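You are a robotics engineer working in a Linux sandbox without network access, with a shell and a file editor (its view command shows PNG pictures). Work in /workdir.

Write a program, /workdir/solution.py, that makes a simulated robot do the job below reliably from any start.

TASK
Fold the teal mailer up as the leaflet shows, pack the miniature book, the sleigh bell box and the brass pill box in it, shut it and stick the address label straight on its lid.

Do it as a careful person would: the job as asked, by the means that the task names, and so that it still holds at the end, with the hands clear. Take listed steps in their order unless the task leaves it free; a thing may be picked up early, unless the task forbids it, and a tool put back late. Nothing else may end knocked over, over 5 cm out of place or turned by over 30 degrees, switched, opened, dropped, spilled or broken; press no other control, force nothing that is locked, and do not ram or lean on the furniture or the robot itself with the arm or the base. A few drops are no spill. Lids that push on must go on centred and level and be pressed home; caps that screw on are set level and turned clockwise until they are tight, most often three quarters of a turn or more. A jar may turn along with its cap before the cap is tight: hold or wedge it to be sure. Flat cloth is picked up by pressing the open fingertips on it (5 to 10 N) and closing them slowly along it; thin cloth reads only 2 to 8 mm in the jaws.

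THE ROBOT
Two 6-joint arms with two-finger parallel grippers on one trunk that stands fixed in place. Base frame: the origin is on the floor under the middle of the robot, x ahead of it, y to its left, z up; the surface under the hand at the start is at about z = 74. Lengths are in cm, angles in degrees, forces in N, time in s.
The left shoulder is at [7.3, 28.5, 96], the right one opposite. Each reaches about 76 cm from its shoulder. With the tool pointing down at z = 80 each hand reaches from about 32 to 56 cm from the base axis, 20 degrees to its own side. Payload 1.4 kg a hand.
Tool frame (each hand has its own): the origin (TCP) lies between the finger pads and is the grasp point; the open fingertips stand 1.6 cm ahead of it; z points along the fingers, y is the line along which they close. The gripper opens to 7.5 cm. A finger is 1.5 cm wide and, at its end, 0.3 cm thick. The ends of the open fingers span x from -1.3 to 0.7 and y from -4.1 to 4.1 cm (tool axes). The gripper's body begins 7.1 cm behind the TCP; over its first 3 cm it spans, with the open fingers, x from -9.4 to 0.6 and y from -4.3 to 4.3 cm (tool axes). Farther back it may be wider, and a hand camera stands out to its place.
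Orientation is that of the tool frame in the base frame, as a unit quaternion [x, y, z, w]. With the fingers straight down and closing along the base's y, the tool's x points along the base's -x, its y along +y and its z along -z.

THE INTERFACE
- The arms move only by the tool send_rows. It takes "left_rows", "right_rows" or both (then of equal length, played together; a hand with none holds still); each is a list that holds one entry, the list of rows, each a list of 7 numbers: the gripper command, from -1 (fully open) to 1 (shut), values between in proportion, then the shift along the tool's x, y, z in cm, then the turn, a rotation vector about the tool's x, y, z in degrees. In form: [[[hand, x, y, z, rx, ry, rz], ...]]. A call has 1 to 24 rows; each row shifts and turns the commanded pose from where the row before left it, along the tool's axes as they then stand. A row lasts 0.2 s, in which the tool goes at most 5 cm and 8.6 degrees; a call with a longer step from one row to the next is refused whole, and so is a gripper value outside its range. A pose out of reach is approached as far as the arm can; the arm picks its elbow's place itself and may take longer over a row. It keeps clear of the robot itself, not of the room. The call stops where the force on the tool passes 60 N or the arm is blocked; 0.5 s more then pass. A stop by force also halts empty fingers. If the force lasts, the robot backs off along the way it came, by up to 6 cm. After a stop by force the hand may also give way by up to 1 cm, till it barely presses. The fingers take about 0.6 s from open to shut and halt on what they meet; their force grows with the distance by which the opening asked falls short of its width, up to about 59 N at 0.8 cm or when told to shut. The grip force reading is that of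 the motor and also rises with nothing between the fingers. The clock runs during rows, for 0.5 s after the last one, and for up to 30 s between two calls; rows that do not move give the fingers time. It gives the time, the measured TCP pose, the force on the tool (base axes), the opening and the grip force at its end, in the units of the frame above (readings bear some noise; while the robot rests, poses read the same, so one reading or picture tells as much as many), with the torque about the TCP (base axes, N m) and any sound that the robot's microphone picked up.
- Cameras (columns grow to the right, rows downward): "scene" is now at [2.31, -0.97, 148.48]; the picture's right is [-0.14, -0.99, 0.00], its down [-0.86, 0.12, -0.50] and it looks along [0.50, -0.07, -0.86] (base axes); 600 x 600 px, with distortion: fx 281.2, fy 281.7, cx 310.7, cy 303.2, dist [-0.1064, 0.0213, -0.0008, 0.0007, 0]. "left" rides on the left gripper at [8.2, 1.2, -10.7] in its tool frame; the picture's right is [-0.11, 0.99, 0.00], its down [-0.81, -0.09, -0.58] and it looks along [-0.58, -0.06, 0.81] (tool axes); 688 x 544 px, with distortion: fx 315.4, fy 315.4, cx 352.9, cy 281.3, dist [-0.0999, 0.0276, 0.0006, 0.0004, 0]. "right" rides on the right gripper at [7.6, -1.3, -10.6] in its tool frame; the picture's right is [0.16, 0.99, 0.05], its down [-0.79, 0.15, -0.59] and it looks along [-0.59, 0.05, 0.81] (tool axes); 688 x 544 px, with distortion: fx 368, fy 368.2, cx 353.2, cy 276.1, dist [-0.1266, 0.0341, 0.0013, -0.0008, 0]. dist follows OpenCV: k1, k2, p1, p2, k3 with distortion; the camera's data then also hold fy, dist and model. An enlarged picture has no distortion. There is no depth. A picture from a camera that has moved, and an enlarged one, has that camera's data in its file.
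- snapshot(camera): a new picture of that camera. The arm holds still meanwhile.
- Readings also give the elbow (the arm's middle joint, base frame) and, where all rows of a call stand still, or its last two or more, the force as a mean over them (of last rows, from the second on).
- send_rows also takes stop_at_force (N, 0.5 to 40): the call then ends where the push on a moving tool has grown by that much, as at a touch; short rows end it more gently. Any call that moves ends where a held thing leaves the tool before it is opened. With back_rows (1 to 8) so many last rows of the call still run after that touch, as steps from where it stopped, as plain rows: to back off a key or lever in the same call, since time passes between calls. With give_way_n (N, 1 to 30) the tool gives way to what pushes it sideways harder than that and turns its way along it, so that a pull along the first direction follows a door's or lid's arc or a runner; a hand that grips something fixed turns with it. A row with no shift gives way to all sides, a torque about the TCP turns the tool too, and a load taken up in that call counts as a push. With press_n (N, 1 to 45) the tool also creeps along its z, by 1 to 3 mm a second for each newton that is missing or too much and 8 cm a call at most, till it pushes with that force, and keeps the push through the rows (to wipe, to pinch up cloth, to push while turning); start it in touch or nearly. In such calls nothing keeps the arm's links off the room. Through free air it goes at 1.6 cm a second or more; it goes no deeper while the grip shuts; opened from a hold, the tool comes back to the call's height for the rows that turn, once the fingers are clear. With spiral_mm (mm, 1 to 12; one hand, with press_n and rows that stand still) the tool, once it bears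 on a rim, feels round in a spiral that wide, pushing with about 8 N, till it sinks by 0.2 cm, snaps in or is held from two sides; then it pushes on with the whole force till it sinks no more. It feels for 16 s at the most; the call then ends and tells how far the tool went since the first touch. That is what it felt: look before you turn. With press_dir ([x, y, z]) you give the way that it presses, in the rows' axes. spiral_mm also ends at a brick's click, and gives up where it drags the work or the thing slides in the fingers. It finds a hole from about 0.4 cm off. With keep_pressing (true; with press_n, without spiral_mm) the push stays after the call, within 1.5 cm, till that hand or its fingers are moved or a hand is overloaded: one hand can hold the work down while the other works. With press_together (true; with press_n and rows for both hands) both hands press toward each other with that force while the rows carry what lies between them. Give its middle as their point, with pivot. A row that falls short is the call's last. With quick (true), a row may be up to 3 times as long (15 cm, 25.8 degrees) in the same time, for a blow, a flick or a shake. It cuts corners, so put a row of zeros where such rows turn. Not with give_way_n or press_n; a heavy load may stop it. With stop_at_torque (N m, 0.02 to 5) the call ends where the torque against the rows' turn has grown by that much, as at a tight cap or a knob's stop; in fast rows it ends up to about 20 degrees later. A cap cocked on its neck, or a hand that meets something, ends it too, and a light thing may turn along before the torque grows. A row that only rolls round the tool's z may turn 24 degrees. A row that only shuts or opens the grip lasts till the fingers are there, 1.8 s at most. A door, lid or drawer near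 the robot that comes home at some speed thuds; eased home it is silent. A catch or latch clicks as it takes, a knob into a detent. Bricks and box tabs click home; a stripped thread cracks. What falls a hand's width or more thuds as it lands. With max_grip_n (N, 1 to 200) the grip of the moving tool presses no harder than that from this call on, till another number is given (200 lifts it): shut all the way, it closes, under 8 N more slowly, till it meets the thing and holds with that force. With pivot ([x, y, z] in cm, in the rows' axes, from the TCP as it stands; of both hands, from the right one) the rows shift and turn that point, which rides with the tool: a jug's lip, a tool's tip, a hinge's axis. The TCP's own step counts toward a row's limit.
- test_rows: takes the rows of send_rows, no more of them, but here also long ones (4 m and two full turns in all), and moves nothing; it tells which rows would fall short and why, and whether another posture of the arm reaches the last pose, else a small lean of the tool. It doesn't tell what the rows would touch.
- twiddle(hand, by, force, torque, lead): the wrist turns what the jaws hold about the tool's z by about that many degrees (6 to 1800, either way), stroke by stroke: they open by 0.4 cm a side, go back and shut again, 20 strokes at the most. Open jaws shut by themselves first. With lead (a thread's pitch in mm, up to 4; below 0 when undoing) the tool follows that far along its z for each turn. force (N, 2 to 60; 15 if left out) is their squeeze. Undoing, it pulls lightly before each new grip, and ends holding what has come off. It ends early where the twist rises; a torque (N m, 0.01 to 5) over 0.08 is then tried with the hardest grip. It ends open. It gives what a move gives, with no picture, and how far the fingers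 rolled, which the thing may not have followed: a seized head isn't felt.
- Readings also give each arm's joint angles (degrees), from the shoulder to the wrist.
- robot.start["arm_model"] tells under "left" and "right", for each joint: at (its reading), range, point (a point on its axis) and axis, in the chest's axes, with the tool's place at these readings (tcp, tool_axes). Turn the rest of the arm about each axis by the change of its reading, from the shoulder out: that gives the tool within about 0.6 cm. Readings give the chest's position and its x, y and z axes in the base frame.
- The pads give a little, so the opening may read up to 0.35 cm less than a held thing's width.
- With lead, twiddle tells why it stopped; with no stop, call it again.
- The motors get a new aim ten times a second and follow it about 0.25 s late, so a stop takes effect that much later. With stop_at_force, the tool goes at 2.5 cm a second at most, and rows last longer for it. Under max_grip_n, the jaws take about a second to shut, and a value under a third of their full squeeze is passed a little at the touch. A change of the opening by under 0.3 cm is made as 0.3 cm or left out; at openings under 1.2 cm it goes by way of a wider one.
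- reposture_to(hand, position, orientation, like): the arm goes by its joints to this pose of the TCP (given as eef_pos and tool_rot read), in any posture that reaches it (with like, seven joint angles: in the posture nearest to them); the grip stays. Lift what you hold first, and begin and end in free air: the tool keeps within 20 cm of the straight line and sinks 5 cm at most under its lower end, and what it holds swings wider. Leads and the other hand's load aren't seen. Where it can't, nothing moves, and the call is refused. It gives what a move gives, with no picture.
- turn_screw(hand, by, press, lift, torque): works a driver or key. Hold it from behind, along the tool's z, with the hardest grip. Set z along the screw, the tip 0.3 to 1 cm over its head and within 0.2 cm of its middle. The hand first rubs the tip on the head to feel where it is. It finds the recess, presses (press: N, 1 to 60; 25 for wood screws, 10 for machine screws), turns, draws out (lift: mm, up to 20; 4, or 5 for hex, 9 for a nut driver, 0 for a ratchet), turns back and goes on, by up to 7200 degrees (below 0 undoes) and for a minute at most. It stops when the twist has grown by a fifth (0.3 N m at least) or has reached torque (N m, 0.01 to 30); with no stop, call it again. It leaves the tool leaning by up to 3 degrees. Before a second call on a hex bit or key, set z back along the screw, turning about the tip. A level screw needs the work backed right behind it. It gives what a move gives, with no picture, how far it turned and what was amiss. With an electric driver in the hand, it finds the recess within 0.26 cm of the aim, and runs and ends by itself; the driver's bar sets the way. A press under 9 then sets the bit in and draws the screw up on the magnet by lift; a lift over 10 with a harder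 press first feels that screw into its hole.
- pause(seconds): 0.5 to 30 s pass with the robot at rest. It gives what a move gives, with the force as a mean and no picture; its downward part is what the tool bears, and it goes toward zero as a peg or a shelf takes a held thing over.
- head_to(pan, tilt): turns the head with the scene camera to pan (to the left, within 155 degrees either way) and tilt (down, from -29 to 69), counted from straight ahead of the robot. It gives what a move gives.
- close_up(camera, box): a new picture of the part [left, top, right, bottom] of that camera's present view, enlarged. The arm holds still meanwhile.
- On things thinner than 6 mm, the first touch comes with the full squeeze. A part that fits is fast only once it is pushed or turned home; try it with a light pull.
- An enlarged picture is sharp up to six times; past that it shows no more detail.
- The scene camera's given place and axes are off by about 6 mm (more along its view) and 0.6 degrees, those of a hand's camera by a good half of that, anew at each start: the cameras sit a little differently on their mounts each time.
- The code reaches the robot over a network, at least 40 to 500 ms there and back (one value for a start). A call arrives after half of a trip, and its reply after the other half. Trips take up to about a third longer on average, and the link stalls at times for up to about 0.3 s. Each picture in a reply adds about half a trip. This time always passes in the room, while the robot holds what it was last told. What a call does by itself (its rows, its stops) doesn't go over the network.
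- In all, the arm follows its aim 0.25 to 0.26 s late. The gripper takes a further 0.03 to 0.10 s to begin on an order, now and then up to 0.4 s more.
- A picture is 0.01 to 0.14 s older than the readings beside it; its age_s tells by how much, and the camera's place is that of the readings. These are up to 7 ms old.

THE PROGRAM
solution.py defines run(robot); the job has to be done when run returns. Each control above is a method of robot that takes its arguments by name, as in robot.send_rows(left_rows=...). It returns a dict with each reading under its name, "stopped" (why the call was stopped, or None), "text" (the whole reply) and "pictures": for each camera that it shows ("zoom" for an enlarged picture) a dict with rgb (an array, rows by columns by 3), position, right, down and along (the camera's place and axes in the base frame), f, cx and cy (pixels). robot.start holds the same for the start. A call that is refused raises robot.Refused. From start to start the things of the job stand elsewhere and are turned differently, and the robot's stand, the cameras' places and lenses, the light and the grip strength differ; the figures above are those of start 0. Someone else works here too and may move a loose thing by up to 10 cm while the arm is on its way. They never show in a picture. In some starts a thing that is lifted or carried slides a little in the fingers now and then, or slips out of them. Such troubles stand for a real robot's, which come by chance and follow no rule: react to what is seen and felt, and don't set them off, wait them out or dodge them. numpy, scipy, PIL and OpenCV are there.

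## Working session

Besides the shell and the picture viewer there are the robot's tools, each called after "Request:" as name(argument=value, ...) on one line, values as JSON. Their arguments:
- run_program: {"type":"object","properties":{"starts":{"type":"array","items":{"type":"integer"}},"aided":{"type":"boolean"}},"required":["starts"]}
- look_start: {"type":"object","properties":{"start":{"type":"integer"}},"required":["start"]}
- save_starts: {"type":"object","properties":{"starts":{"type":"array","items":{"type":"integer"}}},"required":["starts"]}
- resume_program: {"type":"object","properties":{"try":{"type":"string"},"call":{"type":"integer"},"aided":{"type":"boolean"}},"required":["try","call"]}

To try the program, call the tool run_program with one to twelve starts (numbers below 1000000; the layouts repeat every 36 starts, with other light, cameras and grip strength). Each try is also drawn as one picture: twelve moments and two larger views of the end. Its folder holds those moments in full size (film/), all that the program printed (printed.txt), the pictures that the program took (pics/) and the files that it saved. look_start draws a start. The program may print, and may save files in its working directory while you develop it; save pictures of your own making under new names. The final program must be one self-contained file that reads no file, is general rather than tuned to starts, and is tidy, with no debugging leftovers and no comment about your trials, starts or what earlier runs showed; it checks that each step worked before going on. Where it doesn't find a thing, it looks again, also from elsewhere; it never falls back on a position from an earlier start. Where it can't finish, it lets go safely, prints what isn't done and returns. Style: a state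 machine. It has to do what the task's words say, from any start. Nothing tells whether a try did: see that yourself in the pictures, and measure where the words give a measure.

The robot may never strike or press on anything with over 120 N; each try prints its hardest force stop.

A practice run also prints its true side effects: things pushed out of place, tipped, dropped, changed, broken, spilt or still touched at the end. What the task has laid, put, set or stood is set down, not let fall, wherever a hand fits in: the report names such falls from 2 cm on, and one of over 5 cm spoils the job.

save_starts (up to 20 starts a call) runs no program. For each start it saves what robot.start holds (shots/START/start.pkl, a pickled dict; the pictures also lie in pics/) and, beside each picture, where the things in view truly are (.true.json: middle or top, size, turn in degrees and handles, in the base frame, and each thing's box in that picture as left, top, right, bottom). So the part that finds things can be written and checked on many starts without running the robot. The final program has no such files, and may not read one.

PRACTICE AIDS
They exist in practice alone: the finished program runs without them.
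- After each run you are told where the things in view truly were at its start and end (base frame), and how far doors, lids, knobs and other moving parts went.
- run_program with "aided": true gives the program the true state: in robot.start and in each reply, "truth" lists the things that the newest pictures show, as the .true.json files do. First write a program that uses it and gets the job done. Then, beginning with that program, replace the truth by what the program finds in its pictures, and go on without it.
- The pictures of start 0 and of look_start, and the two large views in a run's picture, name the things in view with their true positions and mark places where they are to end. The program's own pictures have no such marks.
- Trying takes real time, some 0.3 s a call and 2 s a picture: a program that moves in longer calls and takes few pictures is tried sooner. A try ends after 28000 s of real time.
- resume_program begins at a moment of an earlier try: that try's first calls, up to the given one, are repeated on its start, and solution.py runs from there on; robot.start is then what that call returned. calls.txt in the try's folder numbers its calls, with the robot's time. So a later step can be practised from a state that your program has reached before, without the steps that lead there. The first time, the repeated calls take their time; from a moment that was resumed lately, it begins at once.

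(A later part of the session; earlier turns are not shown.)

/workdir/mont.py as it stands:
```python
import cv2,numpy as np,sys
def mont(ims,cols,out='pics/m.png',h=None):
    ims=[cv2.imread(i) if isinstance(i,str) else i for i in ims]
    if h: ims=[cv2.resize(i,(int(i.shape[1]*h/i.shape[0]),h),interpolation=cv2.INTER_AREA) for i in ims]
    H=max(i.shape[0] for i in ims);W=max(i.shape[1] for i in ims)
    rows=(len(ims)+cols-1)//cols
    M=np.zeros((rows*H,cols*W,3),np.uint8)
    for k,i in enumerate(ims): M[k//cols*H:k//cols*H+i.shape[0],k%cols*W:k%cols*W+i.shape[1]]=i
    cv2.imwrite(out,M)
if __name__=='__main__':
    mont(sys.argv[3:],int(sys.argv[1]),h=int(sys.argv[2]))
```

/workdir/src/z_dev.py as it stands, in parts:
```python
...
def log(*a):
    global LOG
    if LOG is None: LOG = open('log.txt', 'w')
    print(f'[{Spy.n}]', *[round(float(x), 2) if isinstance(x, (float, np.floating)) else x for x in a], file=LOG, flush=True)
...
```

Request:
run_program(starts=[7,9,20,34], aided=true)

```text
start 7: the program ran to its end; ended at 603 s after 272 calls; force stops 0; side effects: none; picture: runs/105_start7/film.png
truly, at the start (base frame, cm): teal mailer middle [28.2, -2.6, 73.2], turned -85.0 degrees; miniature book middle [37.7, -40.1, 74.4], turned -6.0 degrees; teal mailer inside top [28.6, -2.5, 73.3], turned -85.0 degrees; sleigh bell box middle [51.1, -35.2, 74.7], turned -110.0 degrees; brass pill box middle [44.8, -34.2, 74.5], turned 94.0 degrees; address label middle [25.7, 36.3, 80.5], turned -50.0 degrees; mailing carton right flap middle [46.3, 38.8, 82.3], turned to 5.0 degrees (shut -90.0, open 60.0); label feeder middle [28.6, 38.7, 76.8], turned -50.0 degrees; mailing carton front flap middle [55.9, 43.7, 82.8], turned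 to 6.0 degrees (shut -90.0, open 60.0); mailing carton back flap middle [53.5, 31.0, 82.8], turned to 4.0 degrees (shut -90.0, open 60.0); mailing carton middle [54.7, 37.3, 76.1], turned 169.0 degrees; mailing carton left flap middle [63.1, 35.7, 82.3], turned to 7.0 degrees (shut -90.0, open 60.0); teal mailer left inner wall middle [26.4, 17.3, 73.2], turned to 0.0 degrees (shut 90.0, open 0.0); order tray middle [44.9, -37.0, 73.7], turned -82.0 degrees; teal mailer left wall top middle [26.7, 13.9, 73.2], turned to 0.0 degrees (shut 90.0, open 0.0); teal mailer left back ear middle [36.0, 10.3, 73.2], turned to 0.0 degrees (shut 90.0, open 0.0)
truly, at the end (base frame, cm): teal mailer middle [40.7, 5.6, 73.2], turned -95.0 degrees; miniature book middle [37.7, -40.1, 74.4], turned -6.0 degrees; teal mailer inside top [41.1, 5.6, 73.3], turned -95.0 degrees; sleigh bell box middle [51.1, -35.2, 74.7], turned -110.0 degrees; brass pill box middle [44.8, -34.2, 74.5], turned 94.0 degrees; address label middle [25.7, 36.3, 80.5], turned -50.0 degrees; label feeder middle [28.6, 38.7, 76.8], turned -50.0 degrees; mailing carton right flap middle [46.3, 38.8, 82.3], turned to 5.0 degrees (shut -90.0, open 60.0); mailing carton front flap middle [55.9, 43.7, 82.8], turned to 6.0 degrees (shut -90.0, open 60.0); order tray middle [44.9, -37.0, 73.7], turned -82.0 degrees; mailing carton back flap middle [53.5, 31.0, 82.8], turned to 4.0 degrees (shut -90.0, open 60.0); teal mailer left inner wall middle [42.6, 25.4, 73.2], turned to 0.0 degrees (shut 90.0, open 0.0); teal mailer left front ear middle [35.3, 18.3, 76.1], turned to -1.4 degrees (shut 90.0, open 0.0); mailing carton middle [54.7, 37.3, 76.1], turned 169.0 degrees; teal mailer left wall top middle [42.3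, 22.0, 73.2], turned to -0.0 degrees (shut 90.0, open 0.0); teal mailer left lid wing middle [50.1, 15.8, 85.0], turned to -1.1 degrees (shut 90.0, open 0.0)
truly, parts that move: mailing carton right flap turns from -90 (shut) to 60 (open) degrees: 5 at the start, 5 to 5 on the way, 5 at the end; mailing carton front flap turns from -90 (shut) to 60 (open) degrees: 6 at the start, 6 to 6 on the way, 6 at the end; mailing carton back flap turns from -90 (shut) to 60 (open) degrees: 4 at the start, 4 to 4 on the way, 4 at the end; mailing carton left flap turns from -90 (shut) to 60 (open) degrees: 7 at the start, 7 to 7 on the way, 7 at the end; teal mailer left inner wall turns from 90 (shut) to 0 (open) degrees: 0 at the start, 0 to 2.6 on the way, 0 at the end; teal mailer left wall top turns from 90 (shut) to 0 (open) degrees: 0 at the start, 0 to 1.6 on the way, -0 at the end; teal mailer left back ear turns from 90 (shut) to 0 (open) degrees: 0 at the start, -3.8 to 0.1 on the way, -1.4 at the end; teal mailer right inner wall turns from 90 (shut) to 0 (open) degrees: 0 at the start, 0 to 0 on the way, 0 at the end
Trouble trying to crease the front wall: a move was cut short (out of reach)
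Trouble trying to make room for the right ears: the fingers miss the front wall
Trouble trying to make room for the right ears: the fingers miss the front wall
Trouble trying to make room for the right ears: the fingers miss the front wall
Not done: make room for the right ears

start 9: the program ran to its end; ended at 1398 s after 721 calls; force stops 0; side effects: none; picture: runs/105_start9/film.png
truly, at the start (base frame, cm): teal mailer middle [37.5, 16.5, 74.2], turned -110.0 degrees; miniature book middle [31.4, -16.7, 75.5], turned 145.0 degrees; teal mailer inside top [37.9, 16.4, 74.3], turned -110.0 degrees; sleigh bell box middle [43.0, -25.0, 75.7], turned 149.0 degrees; brass pill box middle [38.2, -19.5, 75.6], turned -13.0 degrees; address label middle [30.4, 53.8, 81.5], turned -59.0 degrees; teal mailer front wall middle [29.0, 19.5, 74.2], turned to 0.0 degrees (shut 90.0, open 0.0); teal mailer right inner wall middle [30.8, -2.2, 74.2], turned to 0.0 degrees (shut 90.0, open 0.0); teal mailer left front ear middle [33.2, 30.9, 74.2], turned to -0.0 degrees (shut 90.0, open 0.0); teal mailer right wall top middle [32.0, 1.0, 74.2], turned to 0.0 degrees (shut 90.0, open 0.0); teal mailer left outer wall middle [41.9, 28.7, 74.2], turned to -0.0 degrees (shut 90.0, open 0.0); teal mailer right outer wall middle [33.2, 4.3, 74.2], turned to -0.0 degrees (shut 90.0, open 0.0); teal mailer left wall top middle [43.1, 32.0, 74.2], turned to 0.0 degrees (shut 90.0, open 0.0); teal mailer right front ear middle [25.1, 8.1, 74.2], turned to -0.0 degrees (shut 90.0, open 0.0); order tray middle [36.9, -21.0, 74.7], turned -123.0 degrees; teal mailer left inner wall middle [44.2, 35.3, 74.2], turned to 0.0 degrees (shut 90.0, open 0.0)
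truly, at the end (base frame, cm): teal mailer middle [39.5, 4.3, 74.2], turned -91.0 degrees; miniature book middle [40.8, -0.4, 75.2], turned 89.0 degrees; teal mailer inside top [39.9, 4.3, 74.3], turned -91.0 degrees; sleigh bell box middle [40.1, 9.2, 75.4], turned 178.0 degrees; brass pill box middle [37.4, 4.9, 75.2], turned 27.0 degrees; address label middle [30.4, 53.8, 81.5], turned -59.0 degrees; label feeder middle [33.5, 55.7, 77.8], turned -59.0 degrees; mailing carton right flap middle [48.3, 52.5, 83.4], turned to 5.1 degrees (shut -90.0, open 60.0); mailing carton back flap middle [53.1, 42.3, 83.6], turned to 23.3 degrees (shut -90.0, open 60.0); mailing carton front flap middle [58.7, 55.0, 83.8], turned to 6.1 degrees (shut -90.0, open 60.0); mailing carton middle [56.1, 49.0, 77.2], turned 156.0 degrees; order tray middle [37.5, -20.8, 74.7], turned -124.0 degrees; mailing carton left flap middle [64.1, 45.5, 83.4], turned to 10.0 degrees (shut -90.0, open 60.0); teal mailer left lid wing middle [39.3, 12.9, 81.8], turned to 92.4 degrees (shut 90.0, open 0.0); teal mailer left wall top middle [39.7, 13.8, 80.5], turned to 92.9 degrees (shut 90.0, open 0.0); teal mailer left front ear middle [36.4, 13.9, 77.2], turned to 89.7 degrees (shut 90.0, open 0.0)
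truly, parts that move: teal mailer front wall turns from 90 (shut) to 0 (open) degrees: 0 at the start, 0 to 134.9 on the way, 89.6 at the end; teal mailer right inner wall turns from 90 (shut) to 0 (open) degrees: 0 at the start, 0 to 110 on the way, 85.4 at the end; teal mailer left front ear turns from 90 (shut) to 0 (open) degrees: -0 at the start, -1.3 to 158.8 on the way, 89.7 at the end; teal mailer right wall top turns from 90 (shut) to 0 (open) degrees: 0 at the start, 0 to 97.6 on the way, 94 at the end; teal mailer left outer wall turns from 90 (shut) to 0 (open) degrees: -0 at the start, -0.7 to 90.5 on the way, 89.6 at the end; teal mailer right outer wall turns from 90 (shut) to 0 (open) degrees: -0 at the start, -0.5 to 90.6 on the way, 89.6 at the end; teal mailer left wall top turns from 90 (shut) to 0 (open) degrees: 0 at the start, -0.1 to 98 on the way, 92.9 at the end; teal mailer right front ear turns from 90 (shut) to 0 (open) degrees: -0 at the start, -1.3 to 158.7 on the way, 89.5 at the end
Not done: shut the lid

start 20: the program ran to its end; ended at 1558 s after 689 calls; force stops 0; side effects: none; picture: runs/105_start20/film.png
truly, at the start (base frame, cm): teal mailer middle [45.1, -0.3, 74.3], turned -69.0 degrees; miniature book middle [41.9, -32.5, 75.7], turned -178.0 degrees; teal mailer inside top [45.5, -0.2, 74.5], turned -69.0 degrees; sleigh bell box middle [57.2, -36.9, 75.9], turned 88.0 degrees; brass pill box middle [49.4, -32.5, 75.6], turned 61.0 degrees; address label middle [35.0, 37.6, 81.7], turned -113.0 degrees; label feeder middle [38.4, 36.1, 77.9], turned -113.0 degrees; teal mailer left inner wall middle [38.2, 18.3, 74.3], turned to 0.0 degrees (shut 90.0, open 0.0); mailing carton front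 flap middle [57.8, 27.6, 83.9], turned to 6.0 degrees (shut -90.0, open 60.0); mailing carton left flap middle [61.1, 37.9, 83.5], turned to 7.0 degrees (shut -90.0, open 60.0); teal mailer left wall top middle [39.4, 15.1, 74.3], turned to 0.0 degrees (shut 90.0, open 0.0); teal mailer left outer wall middle [40.6, 11.8, 74.3], turned to -0.0 degrees (shut 90.0, open 0.0); order tray middle [49.2, -34.7, 74.8], turned -92.0 degrees; teal mailer left front ear middle [32.5, 7.9, 74.3], turned to -0.0 degrees (shut 90.0, open 0.0); teal mailer left back ear middle [49.2, 14.1, 74.3], turned to 0.0 degrees (shut 90.0, open 0.0); mailing carton middle [63.9, 29.8, 77.3], turned -71.0 degrees
truly, at the end (base frame, cm): teal mailer middle [42.6, 9.2, 74.3], turned -91.0 degrees; miniature book middle [43.3, 4.3, 75.3], turned 88.0 degrees; teal mailer inside top [43.0, 9.2, 74.5], turned -91.0 degrees; sleigh bell box middle [43.5, 14.7, 75.5], turned 175.0 degrees; brass pill box middle [41.0, 10.1, 75.3], turned 86.0 degrees; address label middle [35.0, 37.6, 81.7], turned -113.0 degrees; label feeder middle [38.4, 36.1, 77.9], turned -113.0 degrees; teal mailer left lid wing middle [46.6, 17.7, 86.5], turned to 92.5 degrees (shut 90.0, open 0.0); order tray middle [49.3, -34.7, 74.8], turned -92.0 degrees; teal mailer left wall top middle [42.8, 18.7, 80.6], turned to 92.6 degrees (shut 90.0, open 0.0); teal mailer left front ear middle [39.5, 18.8, 77.4], turned to 89.5 degrees (shut 90.0, open 0.0); teal mailer left outer wall middle [42.8, 19.1, 77.5], turned to 89.6 degrees (shut 90.0, open 0.0); teal mailer left inner wall middle [42.8, 18.3, 77.5], turned to 86.7 degrees (shut 90.0, open 0.0); mailing carton front flap middle [59.0, 27.6, 83.9], turned to 6.7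 degrees (shut -90.0, open 60.0); mailing carton left flap middle [63.0, 37.7, 83.5], turned to 7.0 degrees (shut -90.0, open 60.0); teal mailer tuck flap middle [46.8, 9.1, 93.9], turned to 50.9 degrees (shut 90.0, open 0.0)
truly, parts that move: teal mailer left inner wall turns from 90 (shut) to 0 (open) degrees: 0 at the start, 0 to 108.7 on the way, 86.7 at the end; mailing carton front flap turns from -90 (shut) to 60 (open) degrees: 6 at the start, 6 to 6.7 on the way, 6.7 at the end; mailing carton left flap turns from -90 (shut) to 60 (open) degrees: 7 at the start, 7 to 7 on the way, 7 at the end; teal mailer left wall top turns from 90 (shut) to 0 (open) degrees: 0 at the start, 0 to 98 on the way, 92.6 at the end; teal mailer left outer wall turns from 90 (shut) to 0 (open) degrees: -0 at the start, -0.9 to 90.4 on the way, 89.6 at the end; teal mailer left front ear turns from 90 (shut) to 0 (open) degrees: -0 at the start, -1.7 to 158.3 on the way, 89.5 at the end; teal mailer left back ear turns from 90 (shut) to 0 (open) degrees: 0 at the start, -3.4 to 153.2 on the way, 89.5 at the end; teal mailer back wall turns from 90 (shut) to 0 (open) degrees: -0 at the start, -0.2 to 90.9 on the way, 89.4 at the end
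Trouble trying to lower the lid: the right hand cannot reach its station (joints [ 38.  64.  14.  78. -15.  42.])
Trouble trying to lower the lid: the right hand cannot reach its station (joints [ 38.  64.  14.  78. -15.  42.])
Trouble trying to lower the lid: the right hand cannot reach its station (joints [ 38.  64.  14.  78. -15.  42.])
Not done: lower the lid

start 34: the program ran to its end; ended at 396 s after 231 calls; force stops 0; side effects: none; picture: runs/105_start34/film.png
truly, at the start (base frame, cm): teal mailer middle [33.9, -9.7, 74.3], turned -120.0 degrees; miniature book middle [25.3, -53.0, 75.5], turned -149.0 degrees; teal mailer inside top [34.2, -9.9, 74.5], turned -120.0 degrees; sleigh bell box middle [36.9, -45.5, 75.8], turned 108.0 degrees; brass pill box middle [30.9, -48.1, 75.6], turned -131.0 degrees; address label middle [35.8, 23.8, 81.7], turned -127.0 degrees; teal mailer front wall middle [26.0, -5.2, 74.3], turned to 0.0 degrees (shut 90.0, open 0.0); teal mailer right inner wall middle [24.1, -27.0, 74.3], turned to 0.0 degrees (shut 90.0, open 0.0); teal mailer right wall top middle [25.8, -24.0, 74.3], turned to 0.0 degrees (shut 90.0, open 0.0); teal mailer left front ear middle [32.1, 5.3, 74.3], turned to -0.0 degrees (shut 90.0, open 0.0); teal mailer right outer wall middle [27.5, -21.0, 74.3], turned to -0.0 degrees (shut 90.0, open 0.0); teal mailer right back ear middle [35.7, -24.6, 74.3], turned to 0.0 degrees (shut 90.0, open 0.0); teal mailer left outer wall middle [40.3, 1.6, 74.3], turned to -0.0 degrees (shut 90.0, open 0.0); teal mailer right front ear middle [20.2, -15.8, 74.3], turned to -0.0 degrees (shut 90.0, open 0.0); teal mailer left wall top middle [42.0, 4.7, 74.3], turned to 0.0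 degrees (shut 90.0, open 0.0); teal mailer right lid wing middle [44.1, -28.2, 74.3], turned to 0.0 degrees (shut 90.0, open 0.0)
truly, at the end (base frame, cm): teal mailer middle [40.3, -10.1, 74.3], turned -95.0 degrees; miniature book middle [25.3, -53.0, 75.5], turned -149.0 degrees; teal mailer inside top [40.7, -10.1, 74.5], turned -95.0 degrees; sleigh bell box middle [36.9, -45.5, 75.8], turned 108.0 degrees; brass pill box middle [30.9, -48.1, 75.6], turned -131.0 degrees; address label middle [35.8, 23.8, 81.7], turned -127.0 degrees; order tray middle [30.6, -50.2, 74.8], turned -51.0 degrees; teal mailer right inner wall middle [38.4, -29.9, 74.3], turned to -0.0 degrees (shut 90.0, open 0.0); teal mailer right wall top middle [38.7, -26.5, 74.3], turned to 0.0 degrees (shut 90.0, open 0.0); label feeder middle [38.8, 21.6, 77.9], turned -127.0 degrees; teal mailer right front ear middle [30.3, -21.3, 74.3], turned to 0.4 degrees (shut 90.0, open 0.0); teal mailer right outer wall middle [39.1, -23.0, 74.3], turned to 0.0 degrees (shut 90.0, open 0.0); teal mailer right back ear middle [48.0, -23.0, 74.3], turned to 0.3 degrees (shut 90.0, open 0.0); yellow t-shirt middle [58.1, -66.3, 77.7], its own corners (two of the hem, then the upper outer ends) [[59.2, -58.5, 74.7], [58.5, -65.7, 74.7], [47.4, -69.2, 74.7], [66.7, -62.5, 74.7]], the middle of its top edge [54.2, -74.1, 75.1], 20% lying open; mailing carton back flap middle [57.2, 20.1, 83.9], turned to 4.0 degrees (shut -90.0, open 60.0); clothes basket middle [57.2, -65.9, 77.9], turned 169.0 degrees
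truly, parts that move: teal mailer front wall turns from 90 (shut) to 0 (open) degrees: 0 at the start, 0 to 0 on the way, -0 at the end; teal mailer right inner wall turns from 90 (shut) to 0 (open) degrees: 0 at the start, 0 to 0 on the way, -0 at the end; teal mailer right wall top turns from 90 (shut) to 0 (open) degrees: 0 at the start, 0 to 0 on the way, 0 at the end; teal mailer left front ear turns from 90 (shut) to 0 (open) degrees: -0 at the start, -0 to 0.3 on the way, 0 at the end; teal mailer right outer wall turns from 90 (shut) to 0 (open) degrees: -0 at the start, -0 to -0 on the way, 0 at the end; teal mailer right back ear turns from 90 (shut) to 0 (open) degrees: 0 at the start, 0 to 0.4 on the way, 0.3 at the end; teal mailer left outer wall turns from 90 (shut) to 0 (open) degrees: -0 at the start, -0 to -0 on the way, 0 at the end; teal mailer right front ear turns from 90 (shut) to 0 (open) degrees: -0 at the start, -0 to 0.4 on the way, 0.4 at the end
Trouble trying to crease the front wall: a move was cut short (out of reach)
Trouble trying to crease the front wall: a move was cut short (out of reach)
Trouble trying to crease the front wall: a move was cut short (out of reach)
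Not done: crease the front wall
```

```bash
cd /workdir; cat > ls_ <<'E'
#!/bin/bash
# ls_ run : retries, troubles and notices of all its starts
cd /workdir; for r in runs/$1_start*; do echo "== $r"; grep -E 'STATE.* [0-9]$|TROUBLE|TEXT|\] way|Error|END' $r/log.txt | grep -v "TEXT \['sound: [a-z ,]*click" | sed -E "s/ +/ /g; s/approached as far as the arm can: //; s/'//g" | cut -c1-${2:-170}; done
E
chmod +x ls_; ./ls_ 105
```

```text
== runs/105_start20
[356] STATE roll the right side over 1
[404] STATE roll the right side over 2
[442] TEXT [heard: click, click]
[504] TEXT [heard: click, click]
[660] TROUBLE [lower_lid:1817, swing:947] the right hand cannot reach its station (joints [ 38. 64. 14. 78. -15. 42.])
[664] STATE lower the lid 1
[672] TROUBLE [lower_lid:1817, swing:947] the right hand cannot reach its station (joints [ 38. 64. 14. 78. -15. 42.])
[676] STATE lower the lid 2
[684] TROUBLE [lower_lid:1817, swing:947] the right hand cannot reach its station (joints [ 38. 64. 14. 78. -15. 42.])
[689] END cpu 46.09
== runs/105_start34
[164] TEXT ["left hand out of reach, row 2 (row 2: the arm would meet the robots body; short by 0.9 cm and 2.0 degrees)"]
[164] TROUBLE [crease_front:1371, pin:1138, move:444, follow:467] a move was cut short (out of reach)
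[165] TEXT ["left hand out of reach, row 1 (row 1: the arm would meet the robots body; short by 0.4 cm and 1.0 degrees)"]
[187] STATE crease the front wall 1
[195] TEXT ["left hand out of reach, row 3 (row 3: the arm would meet the robots body; short by 1.3 cm and 2.0 degrees)"]
[195] TROUBLE [crease_front:1371, pin:1138, move:444, follow:467] a move was cut short (out of reach)
[196] TEXT ["left hand out of reach, row 1 (row 1: the arm would meet the robots body; short by 0.4 cm and 1.0 degrees)"]
[217] STATE crease the front wall 2
[225] TEXT ["left hand out of reach, row 3 (row 3: the arm would meet the robots body; short by 1.0 cm and 2.0 degrees)"]
[225] TROUBLE [crease_front:1371, pin:1138, move:444, follow:467] a move was cut short (out of reach)
[226] TEXT ["left hand out of reach, row 1 (row 1: the arm would meet the robots body; short by 0.4 cm and 1.0 degrees)"]
[231] END cpu 21.77
== runs/105_start7
[144] TEXT ["left hand out of reach, row 5 (row 5: the arm would meet the robots body; short by 0.7 cm and 1.0 degrees)"]
[144] TROUBLE [crease_front:1371, pin:1138, move:444, follow:467] a move was cut short (out of reach)
[145] TEXT ["left hand out of reach, row 1 (row 1: the arm would meet the robots body; short by 0.4 cm and 1.0 degrees)"]
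[168] STATE crease the front wall 1
[251] TROUBLE [slide_box:1621, grip_front:1611] the fingers miss the front wall
[255] STATE make room for the right ears 1
[259] TROUBLE [slide_box:1621, grip_front:1611] the fingers miss the front wall
[263] STATE make room for the right ears 2
[267] TROUBLE [slide_box:1621, grip_front:1611] the fingers miss the front wall
[272] END cpu 20.61
== runs/105_start9
[342] TEXT [heard: click, click]
[405] TEXT [heard: click, click]
[463] way right 1.15 [-7. 0. 8.] [-7. 0. 8.]
[618] STATE shut the lid 1
[669] STATE shut the lid 2
[721] END cpu 41.71
```

```bash
cd /workdir && ./ly 105_start7 132 252 | grep -v tipshift; ./ly 105_start34 155 166
```

```text
[133] LOOK [38.9 -1.5] -88.1 Wr=22 422/445 @38.2,-2.1,-88
[136] STATE crease the front wall 
[140] sight left 326 283 [0.1 -0.05 0.06] [0.03 -0.02 0.03]
[142] pin before 8 | [-2.9 -7.7 0.4] [2.3 0.2 -4.8] 0.0
[143] pin before 22 | [-3. -7.7 0.3] [3. 0.2 -13.3] 0.0
[144] TEXT ["left hand out of reach, approached as far as the arm can: row 5 (row 5: the arm would meet the robot's body; short by
[144] TROUBLE ['crease_front:1371', 'pin:1138', 'move:444', 'follow:467'] a move was cut short (out of reach)
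[145] TEXT ["left hand out of reach, approached as far as the arm can: row 1 (row 1: the arm would meet the robot's body; short by
[150] STATE lay the blank ready 
[165] dragged [41.86 5. ] -90.0 @40.9,4.8,-92
[166] STATE lift the lid's wing 
[167] LOOK [41.6 5.5] -91.6 front=-1 back=1 Wr=21 426/434 @40.9,4.8,-92
[168] STATE crease the front wall 1
[172] sight left 325 284 [-0.03 -0.12 0.02] [-0.01 -0.02 0. ]
[174] pin before 8 | [-3. -7.9 0.4] [2.8 0.8 -5.8] 0.0
[175] pin before 22 | [-3.1 -7.8 0.3] [3.3 0.8 -14.3] 0.0
[176] pinned | [-3.4 -8.2 -0.1] [2.5 0.4 -26.5] 0.0
[180] pinched Wr=28 @40.9,4.8,-92 | [11.3 18.5 1.4] [0.8 -0.4 0.2] 0.26
[182] tipped front=48 back=6 Wr=26 @38.9,4.8,-92 tilt48 | [11.5 8.3 19.1] [0.8 -1.3 1.7] 0.26
[190] LOOK [41.6 6.3] -92.7 front=19 Wr=22 413/422 @40.9,5.7,-93
[191] STATE raise the front wall 
[195] sight left 247 226 [-0.12 -0.09 0.03] [-0.03 -0.05 0. ]
[197] pin before 8 | [1. 4.5 0.6] [1.7 0.3 -2.2] 0.0
[198] pin before 24 | [0.9 4.5 0.3] [1.9 0.2 -10.1] 0.0
[199] pinned | [0.7 4.4 0.1] [2.2 0.5 -25.8] 0.0
[204] over front=135 @40.9,5.5,-93 | [2.5 -2.7 3.4] [0.4 3.9 -3.8] 0.0
[210] LOOK [41.8 6.1] -92.5 front=79 568/598 @40.9,5.5,-93
[211] STATE raise the back wall 
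[215] sight left 477 410 [0.04 -0.04 -0.09] [0.01 -0.01 -0.02]
[217] pin before 8 | [-3.9 -0.7 0.5] [1.9 0.6 -3.9] 0.0
[218] pin before 26.0 | [-4.1 -0.7 0.4] [2.9 1.4 -13.1] 0.0
[219] pinned | [-4.5 -1.5 -0.4] [1.9 0.7 -28.7] 0.0
[223] pinched front=80 Wr=29 @41.2,5.3,-93 | [11.2 18.6 1.4] [0.6 -0.3 0.7] 0.26
[225] 78 front=80 back=84 Wr=15 @41.2,5.3,-93 | [11.6 6.8 11.7] [2.3 -3.9 2.9] 0.26
[232] sight left 269 224 [-0.16 -0.32 -0.1 ] [-0.15 -0.15 -0.09]
[234] pin before 8 | [-21.8 -0.7 0.5] [0.3 0.6 -4. ] 7.47
[235] pin before 30 | [-21.9 -0.7 0.4] [0.5 0.9 -12.6] 7.47
[236] pinned | [-22.1 -1.4 -0.2] [0.5 0.2 -31.7] 7.47
[239] 139 BEl=-4 Wr=-12 @40.3,5.6,-97 tilt3 | [11.2 -4.1 8.8] [2.4 0.3 -2.6] 0.26
[246] LOOK [41.6 6.1] -95.8 front=79 back=80 Wr=4 536/569 back:1/8 @40.8,5.6,-96
[247] STATE make room for the right ears 
[251] TROUBLE ['slide_box:1621', 'grip_front:1611'] the fingers miss the front wall
[156] STATE crease the front wall 
[160] sight left 334 302 [0.22 0.05 0.07] [0.04 -0.01 0.03]
[162] pin before 8 | [-3. -8. 0.1] [1.5 0.7 -2.3] 0.0
[163] pin before 22 | [-3.1 -8.3 -0.1] [1.3 0.8 -9.9] 0.0
[164] TEXT ["left hand out of reach, approached as far as the arm can: row 2 (row 2: the arm would meet the robot's body; short by
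[164] TROUBLE ['crease_front:1371', 'pin:1138', 'move:444', 'follow:467'] a move was cut short (out of reach)
[165] TEXT ["left hand out of reach, approached as far as the arm can: row 1 (row 1: the arm would meet the robot's body; short by
```

```bash
cd /workdir && ./ly 105_start9 555 668 | grep -v tipshift | sed -E 's/W[lr]=9. //g; s/ @[-0-9.,]+//'; ./ly 105_start20 318 445 | grep -vE 'tipshift|sight|pin' | sed -E 's/ @[-0-9.,]+//; s/(Wr|[FB]E[lr])=[-0-9]+ ?//g'
```

```text
[555] pin before 8 | [-9.2 -1.9 6.5] [1.3 0.6 -2.6] 0.0
[556] pin before 26.0 | [-9.2 -1.9 6.4] [1.9 0.7 -11. ] 0.0
[557] pinned | [-9.5 -2.4 5.8] [0.6 0.1 -26.4] 0.0
[562] bent lid=8 tuck=4 | [3.1 6.1 24.2] [-2.6 3.3 -9.3] 0.0
[566] LOOK [39.6 4.7] -90.0 lid=-8 tuck=41 277/400 lid:1/21
[567] STATE lower the lid 
[571] lowered lid=70 | [-5.7 -2.5 9.7] [1. -1.4 -0.9] 0.0
[574] LOOK [39.6 4.6] -90.0 lid=50 280/422
[575] STATE shut the lid 
[580] steer [-0.4 -0.2 0.1] lid=56 tuck=-5 | [-4.3 -5. 12. ] [-0.1 0.4 -3. ] 5.62
[582] steer [-0.7 -0.2 -0.3] lid=59 tuck=-5 | [-4.3 -5.1 11.2] [-0. 1.6 -3.2] 4.99
[584] steer [0.2 -0.5 -0.5] lid=58 | [-4. -3.9 10.6] [0.7 0.5 -1.5] 4.75
[586] steer [0.5 -1.1 -0.6] lid=56 | [-3.3 -3.2 10.3] [0.5 -0.4 -0.2] 4.45
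[588] steer [0.5 -0.9 0. ] lid=59 | [-3.6 -2.7 10.7] [-0.2 -0.1 -0.6] 3.86
[590] steer [0.2 -0.5 0. ] lid=61 | [-4. -3.2 10.4] [-0.4 0.2 -0.8] 3.86
[592] steer [0.2 -0.3 0.2] lid=67 | [-4.2 -3.6 9.5] [-0.6 0.5 -0.9] 3.86
[594] steer [0.1 -0.2 0.1] lid=72 | [-4.3 -4. 8.4] [-0.6 0.5 -1. ] 3.86
[596] steer [0. -0. 0.3] lid=74 tuck=3 | [-4.5 -4.3 8.1] [-1.1 0.8 -2.3] 4.14
[598] steer [0. -0. 0.4] lid=74 tuck=3 | [-4.5 -4.3 8.2] [-1.5 1.4 -3.4] 4.14
[600] steer [0.5 -0.1 0.5] lid=71 | [-4.4 -4.4 7.9] [-0.3 -1.6 -3.7] 4.0
[602] steer [0.4 -0. 0.3] lid=74 tuck=-12 | [-4.5 -5. 7.5] [-0.3 -3.2 -4.6] 4.58
[604] steer [0.3 -0. 0.1] lid=82 tuck=-38 | [-4.5 -5.7 6.9] [-0. -4.8 -4.3] 4.98
[606] steer [-0.5 -0.1 0.3] lid=89 tuck=-47 | [-4.4 -6.6 6.1] [-1. -3.8 -7.3] 4.98
[608] shut lid=89 tuck=-47 | [-4.2 -6.3 6. ] [-1.9 0.5 -12.6] 4.94
[615] teal above 1.0 lid=54 tuck=-25
[617] LOOK [39.6 4.7] -89.8 lid=62 233/328
[618] STATE shut the lid 1
[622] sight left 356 173 [-0.08 0.13 -0.01] [-0. 0.02 0. ]
[624] pin before 8 | [-9.1 -1.8 6.5] [1.3 0.6 -2.3] 0.0
[625] pin before 26.0 | [-9.2 -1.8 6.4] [1.6 0.7 -10.5] 0.0
[626] pinned | [-9.4 -2.3 5.8] [0.1 0.1 -26.1] 0.0
[631] steer [0.1 -0.8 -0.7] lid=79 tuck=-21 | [-3.7 -4.3 10.6] [0.2 -0.1 -0.5] 5.06
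[633] steer [0.1 -0.7 -0.5] lid=78 tuck=-21 | [-3.8 -4. 10.5] [0.3 -0.5 -0.1] 4.77
[635] steer [0.1 -0.5 -0.2] lid=78 tuck=-21 | [-4. -3.8 10.7] [-0.3 0.2 -0.7] 4.77
[637] steer [0.3 -0.3 0.1] lid=75 tuck=-21 | [-4.2 -3.3 10.8] [-0.2 0.3 -0.8] 4.45
[639] steer [0.3 -0.2 0.3] lid=76 tuck=-21 | [-4.3 -3. 11. ] [0. 0.5 -0.9] 3.86
[641] steer [0.1 -0.3 -0. ] lid=79 tuck=-19 | [-4.2 -3.3 10.3] [0.1 0.2 -0.8] 3.86
[643] steer [0.1 -0.3 0.2] lid=84 tuck=-18 | [-4.2 -3.8 9.5] [-0.8 1.5 -1.6] 3.84
[645] steer [0.1 -0.3 0.3] lid=88 tuck=-15 | [-4.2 -4. 8.5] [-1.1 2. -1.8] 3.84
[647] steer [0.3 -0.1 0.9] lid=88 tuck=-13 | [-4.4 -4. 8.6] [-1.9 2.2 -3.4] 4.13
[649] steer [0.3 -0.1 0.8] lid=88 tuck=-12 | [-4.4 -4. 8.5] [-2.4 2.6 -5.1] 4.11
[651] steer [0.5 0.1 0.8] lid=88 tuck=-20 | [-4.6 -4.3 8.2] [0.1 -1.2 -4.3] 4.11
[653] steer [1.3 0.1 0.8] lid=88 tuck=-20 | [-4.6 -4.1 7.9] [0.6 -4.5 -4. ] 4.35
[655] steer [2.1 -0. 0.8] lid=88 tuck=-20 | [-4.5 -3.8 7.6] [0.6 -7.9 -3.8] 5.02
[657] steer [2.2 -0.1 1.4] lid=88 tuck=-20 | [-4.4 -3.8 7.2] [-1.4 -7.7 -7.7] 5.01
[659] shut lid=88 tuck=-21 | [-4.5 -3.5 7.2] [-2.4 -1.7 -13. ] 5.06
[666] teal above 1.0 lid=55 tuck=-19
[668] LOOK [39.4 4.4] -90.9 lid=61 238/332
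[320] LOOK [42.7 4.7] -89.6 front=87 back=84 491/653 back:13/53
[326] rolling Or=84 Tr=72 Ir=37 | [8.8 -0.2 5.5] [1.4 -0.8 -1.7] 3.35
[328] 135 Tr=78 Ir=58 | [8.5 -0.1 4.6] [-0.3 0.8 -4. ] 2.95
[330] low Ir=68 | [8.2 -0.4 0.7] [0.8 -0.6 -0.5] 3.6
[332] squeezed Tr=70 Ir=110 | [9.4 -0.4 0.6] [1.2 -0.7 1.5] 0.86
[337] opened Tr=69 Ir=110 | [9.4 -0.4 0.4] [0.6 -0.6 0.9] 1.3
[339] released Or=52 Tr=49 Ir=65 | [9.5 -2. 11.2] [0.5 -0.8 1.9] 7.49
[351] LOOK [42.7 4.7] -89.4 Or=53 Tr=71 Ir=41 264/509
[351] clicks 0
[352] STATE make room for the right side 
[354] STATE bend the right side up 
[355] LOOK [42.6 4.7] -89.5 Or=53 Tr=67 Ir=46 267/505
[356] STATE roll the right side over 1
[357] LOOK [42.7 4.7] -89.4 268/508
[358] LOOK [42.7 4.6] -89.5 front=80 back=80 480/548 back:3/11
[362] pressed 16 back=80 | [-8.1 0.1 5.4] [1. -0.4 -15. ] 4.72
[365] LOOK [42.7 4.7] -89.5 front=87 back=82 504/663 back:3/28
[367] pressed 20 back=85 | [-8.2 -0.2 5.2] [1.6 -0.1 -19.3] 4.32
[370] LOOK [42.7 4.7] -89.5 front=87 back=86 483/631 back:4/29
[374] rolling Tr=47 Ir=65 | [6.1 -0.4 6.2] [-0.7 -0.6 1.9] 7.49
[376] 135 Tr=61 | [8.6 -0.9 3.5] [0.9 -0.1 0.1] 2.95
[378] low Tr=65 | [8.4 -0.7 0.4] [0.7 0.1 -0.4] 3.67
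[380] squeezed Tr=71 Ir=109 | [9.4 -0.7 0.6] [0.9 -0. 0.9] 0.86
[385] opened Tr=69 Ir=109 | [9.4 -0.7 0.4] [0.6 0. 0.1] 1.3
[387] released Or=52 Tr=49 Ir=65 | [9.3 -1.9 11.5] [0.2 0.2 0.4] 7.49
[399] LOOK [42.6 4.7] -89.4 Or=53 Tr=68 Ir=47 271/513
[399] clicks 0
[400] STATE make room for the right side 
[402] STATE bend the right side up 
[403] LOOK [42.6 4.7] -89.4 Or=53 Tr=68 Ir=47 268/512
[404] STATE roll the right side over 2
[405] LOOK [42.6 4.7] -89.4 272/511
[406] LOOK [42.6 4.6] -89.5 front=80 back=80 480/555 back:0/11
[410] pressed 16 back=81 | [-8.3 0.1 5.4] [1.5 -0.6 -15.2] 4.68
[413] LOOK [42.7 4.7] -89.5 front=88 back=82 500/671 back:2/30
[415] pressed 20 | [-8.4 -0.2 5.2] [2.4 0.2 -19.2] 4.03
[418] LOOK [42.7 4.7] -89.5 front=88 back=88 466/635 back:7/26
[422] rolling Tr=47 Ir=65 | [6.1 -0.5 6.2] [-2. -0.1 1.2] 7.49
[424] 135 Tr=61 | [8.5 -0.9 3.4] [1. -0.3 0.8] 3.06
[426] low Tr=66 | [8.3 -0.7 0.4] [0.4 0.3 -0.7] 3.46
[428] squeezed Tr=70 Ir=110 tilt1 | [9.4 -0.7 0.7] [0.8 0.3 0.3] 0.86
[433] opened Tr=71 Ir=108 | [9.4 -0.8 0.5] [0.2 0.2 -0.3] 1.3
[435] released Tr=71 Ir=108 | [9.1 -1.8 11.3] [0.2 -0.5 1.8] 7.27
[442] TEXT ['heard: click, click']
[445] LOOK [42.7 4.7] -89.2 Or=89 Tr=16 Ir=72 425/486 Or:0/1 Tr:0/1
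[445] clicks 2
```

```bash
cd /workdir && ./ly 105_start9 520 554 | grep -vE 'pin|sight'; ls runs/105_start9/p5[456]*jpg | tr '\n' ' ' | sed 's/runs.105_start9.//g'; grep -h 'bent lid' runs/*/log.txt; python3 mont.py 3 480 runs/105_start9/p549_s.jpg runs/105_start9/p562_s.jpg runs/105_start9/p566_s.jpg
```

```text
[523] LOOK [39.8 5.2] -89.9 lid=-2 Wr=94 354/460 lid:2/27 @40.0,5.2,-90
[524] STATE fold the left wing 
[525] LOOK [39.8 5.2] -89.9 lid=-1 Wl=1 353/464 lid:2/27 @40.0,5.2,-90
[541] over lid=-5 Wl=160 Wr=93 @40.0,5.2,-90 | [-4.7 5.1 12.7] [0. -0.3 1.2] 0.0
[547] LOOK [39.5 4.7] -90.0 lid=-0 Wl=93 339/450 lid:4/30 @39.7,4.7,-90
[548] STATE fold the tuck flap 
[549] LOOK [39.6 4.7] -90.0 lid=0 tuck=3 337/451 lid:6/30 @39.7,4.7,-90
p541_s.jpg p547_s.jpg p549_s.jpg p551_s.jpg p553_l.jpg p562_s.jpg p566_s.jpg [420] bent lid=-6 tuck=90 Wl=95 Wr=97 @40.5,-7.1,-90 | [ 2.83  6.07 18.05] [ 0.5 -0.3 -0.3] 0.24 [-15.3  54.6]
[436] bent lid=-7 tuck=90 Wl=94 Wr=96 @42.5,-5.7,-99 | [ 2.6  6.  18.3] [-0.1  1.9 -0.2] 0.24
[487] bent lid=-7 tuck=90 Wl=96 Wr=95 @40.0,-4.5,-90 | [ 3.2  6.1 17.8] [ 0.2 -0.1  0.2] 0.22
[604] bent lid=-8 tuck=91 Tl=94 Il=85 Wl=93 Wr=92 @39.8,3.3,-89 | [ 3.2  5.4 18.1] [-0.4  3.   0.5] 0.24
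[604] bent lid=-8 tuck=90 Wl=93 Wr=92 @40.0,3.0,-90 | [ 3.   5.5 18.1] [-0.5  2.3  1.1] 0.24
[522] bent lid=-9 tuck=90 Wl=92 Wr=92 @39.3,0.3,-89 | [ 3.2  5.4 18.1] [-0.4  3.5  1. ] 0.24
[655] bent lid=-7 tuck=90 Wl=92 Wr=95 @42.6,9.2,-91 | [ 2.5  5.6 18.3] [0.1 1.2 0.4] 0.22
[562] bent lid=8 tuck=4 Wl=92 Wr=93 @39.7,4.7,-90 | [ 3.1  6.1 24.2] [-2.6  3.3 -9.3] 0.0
```

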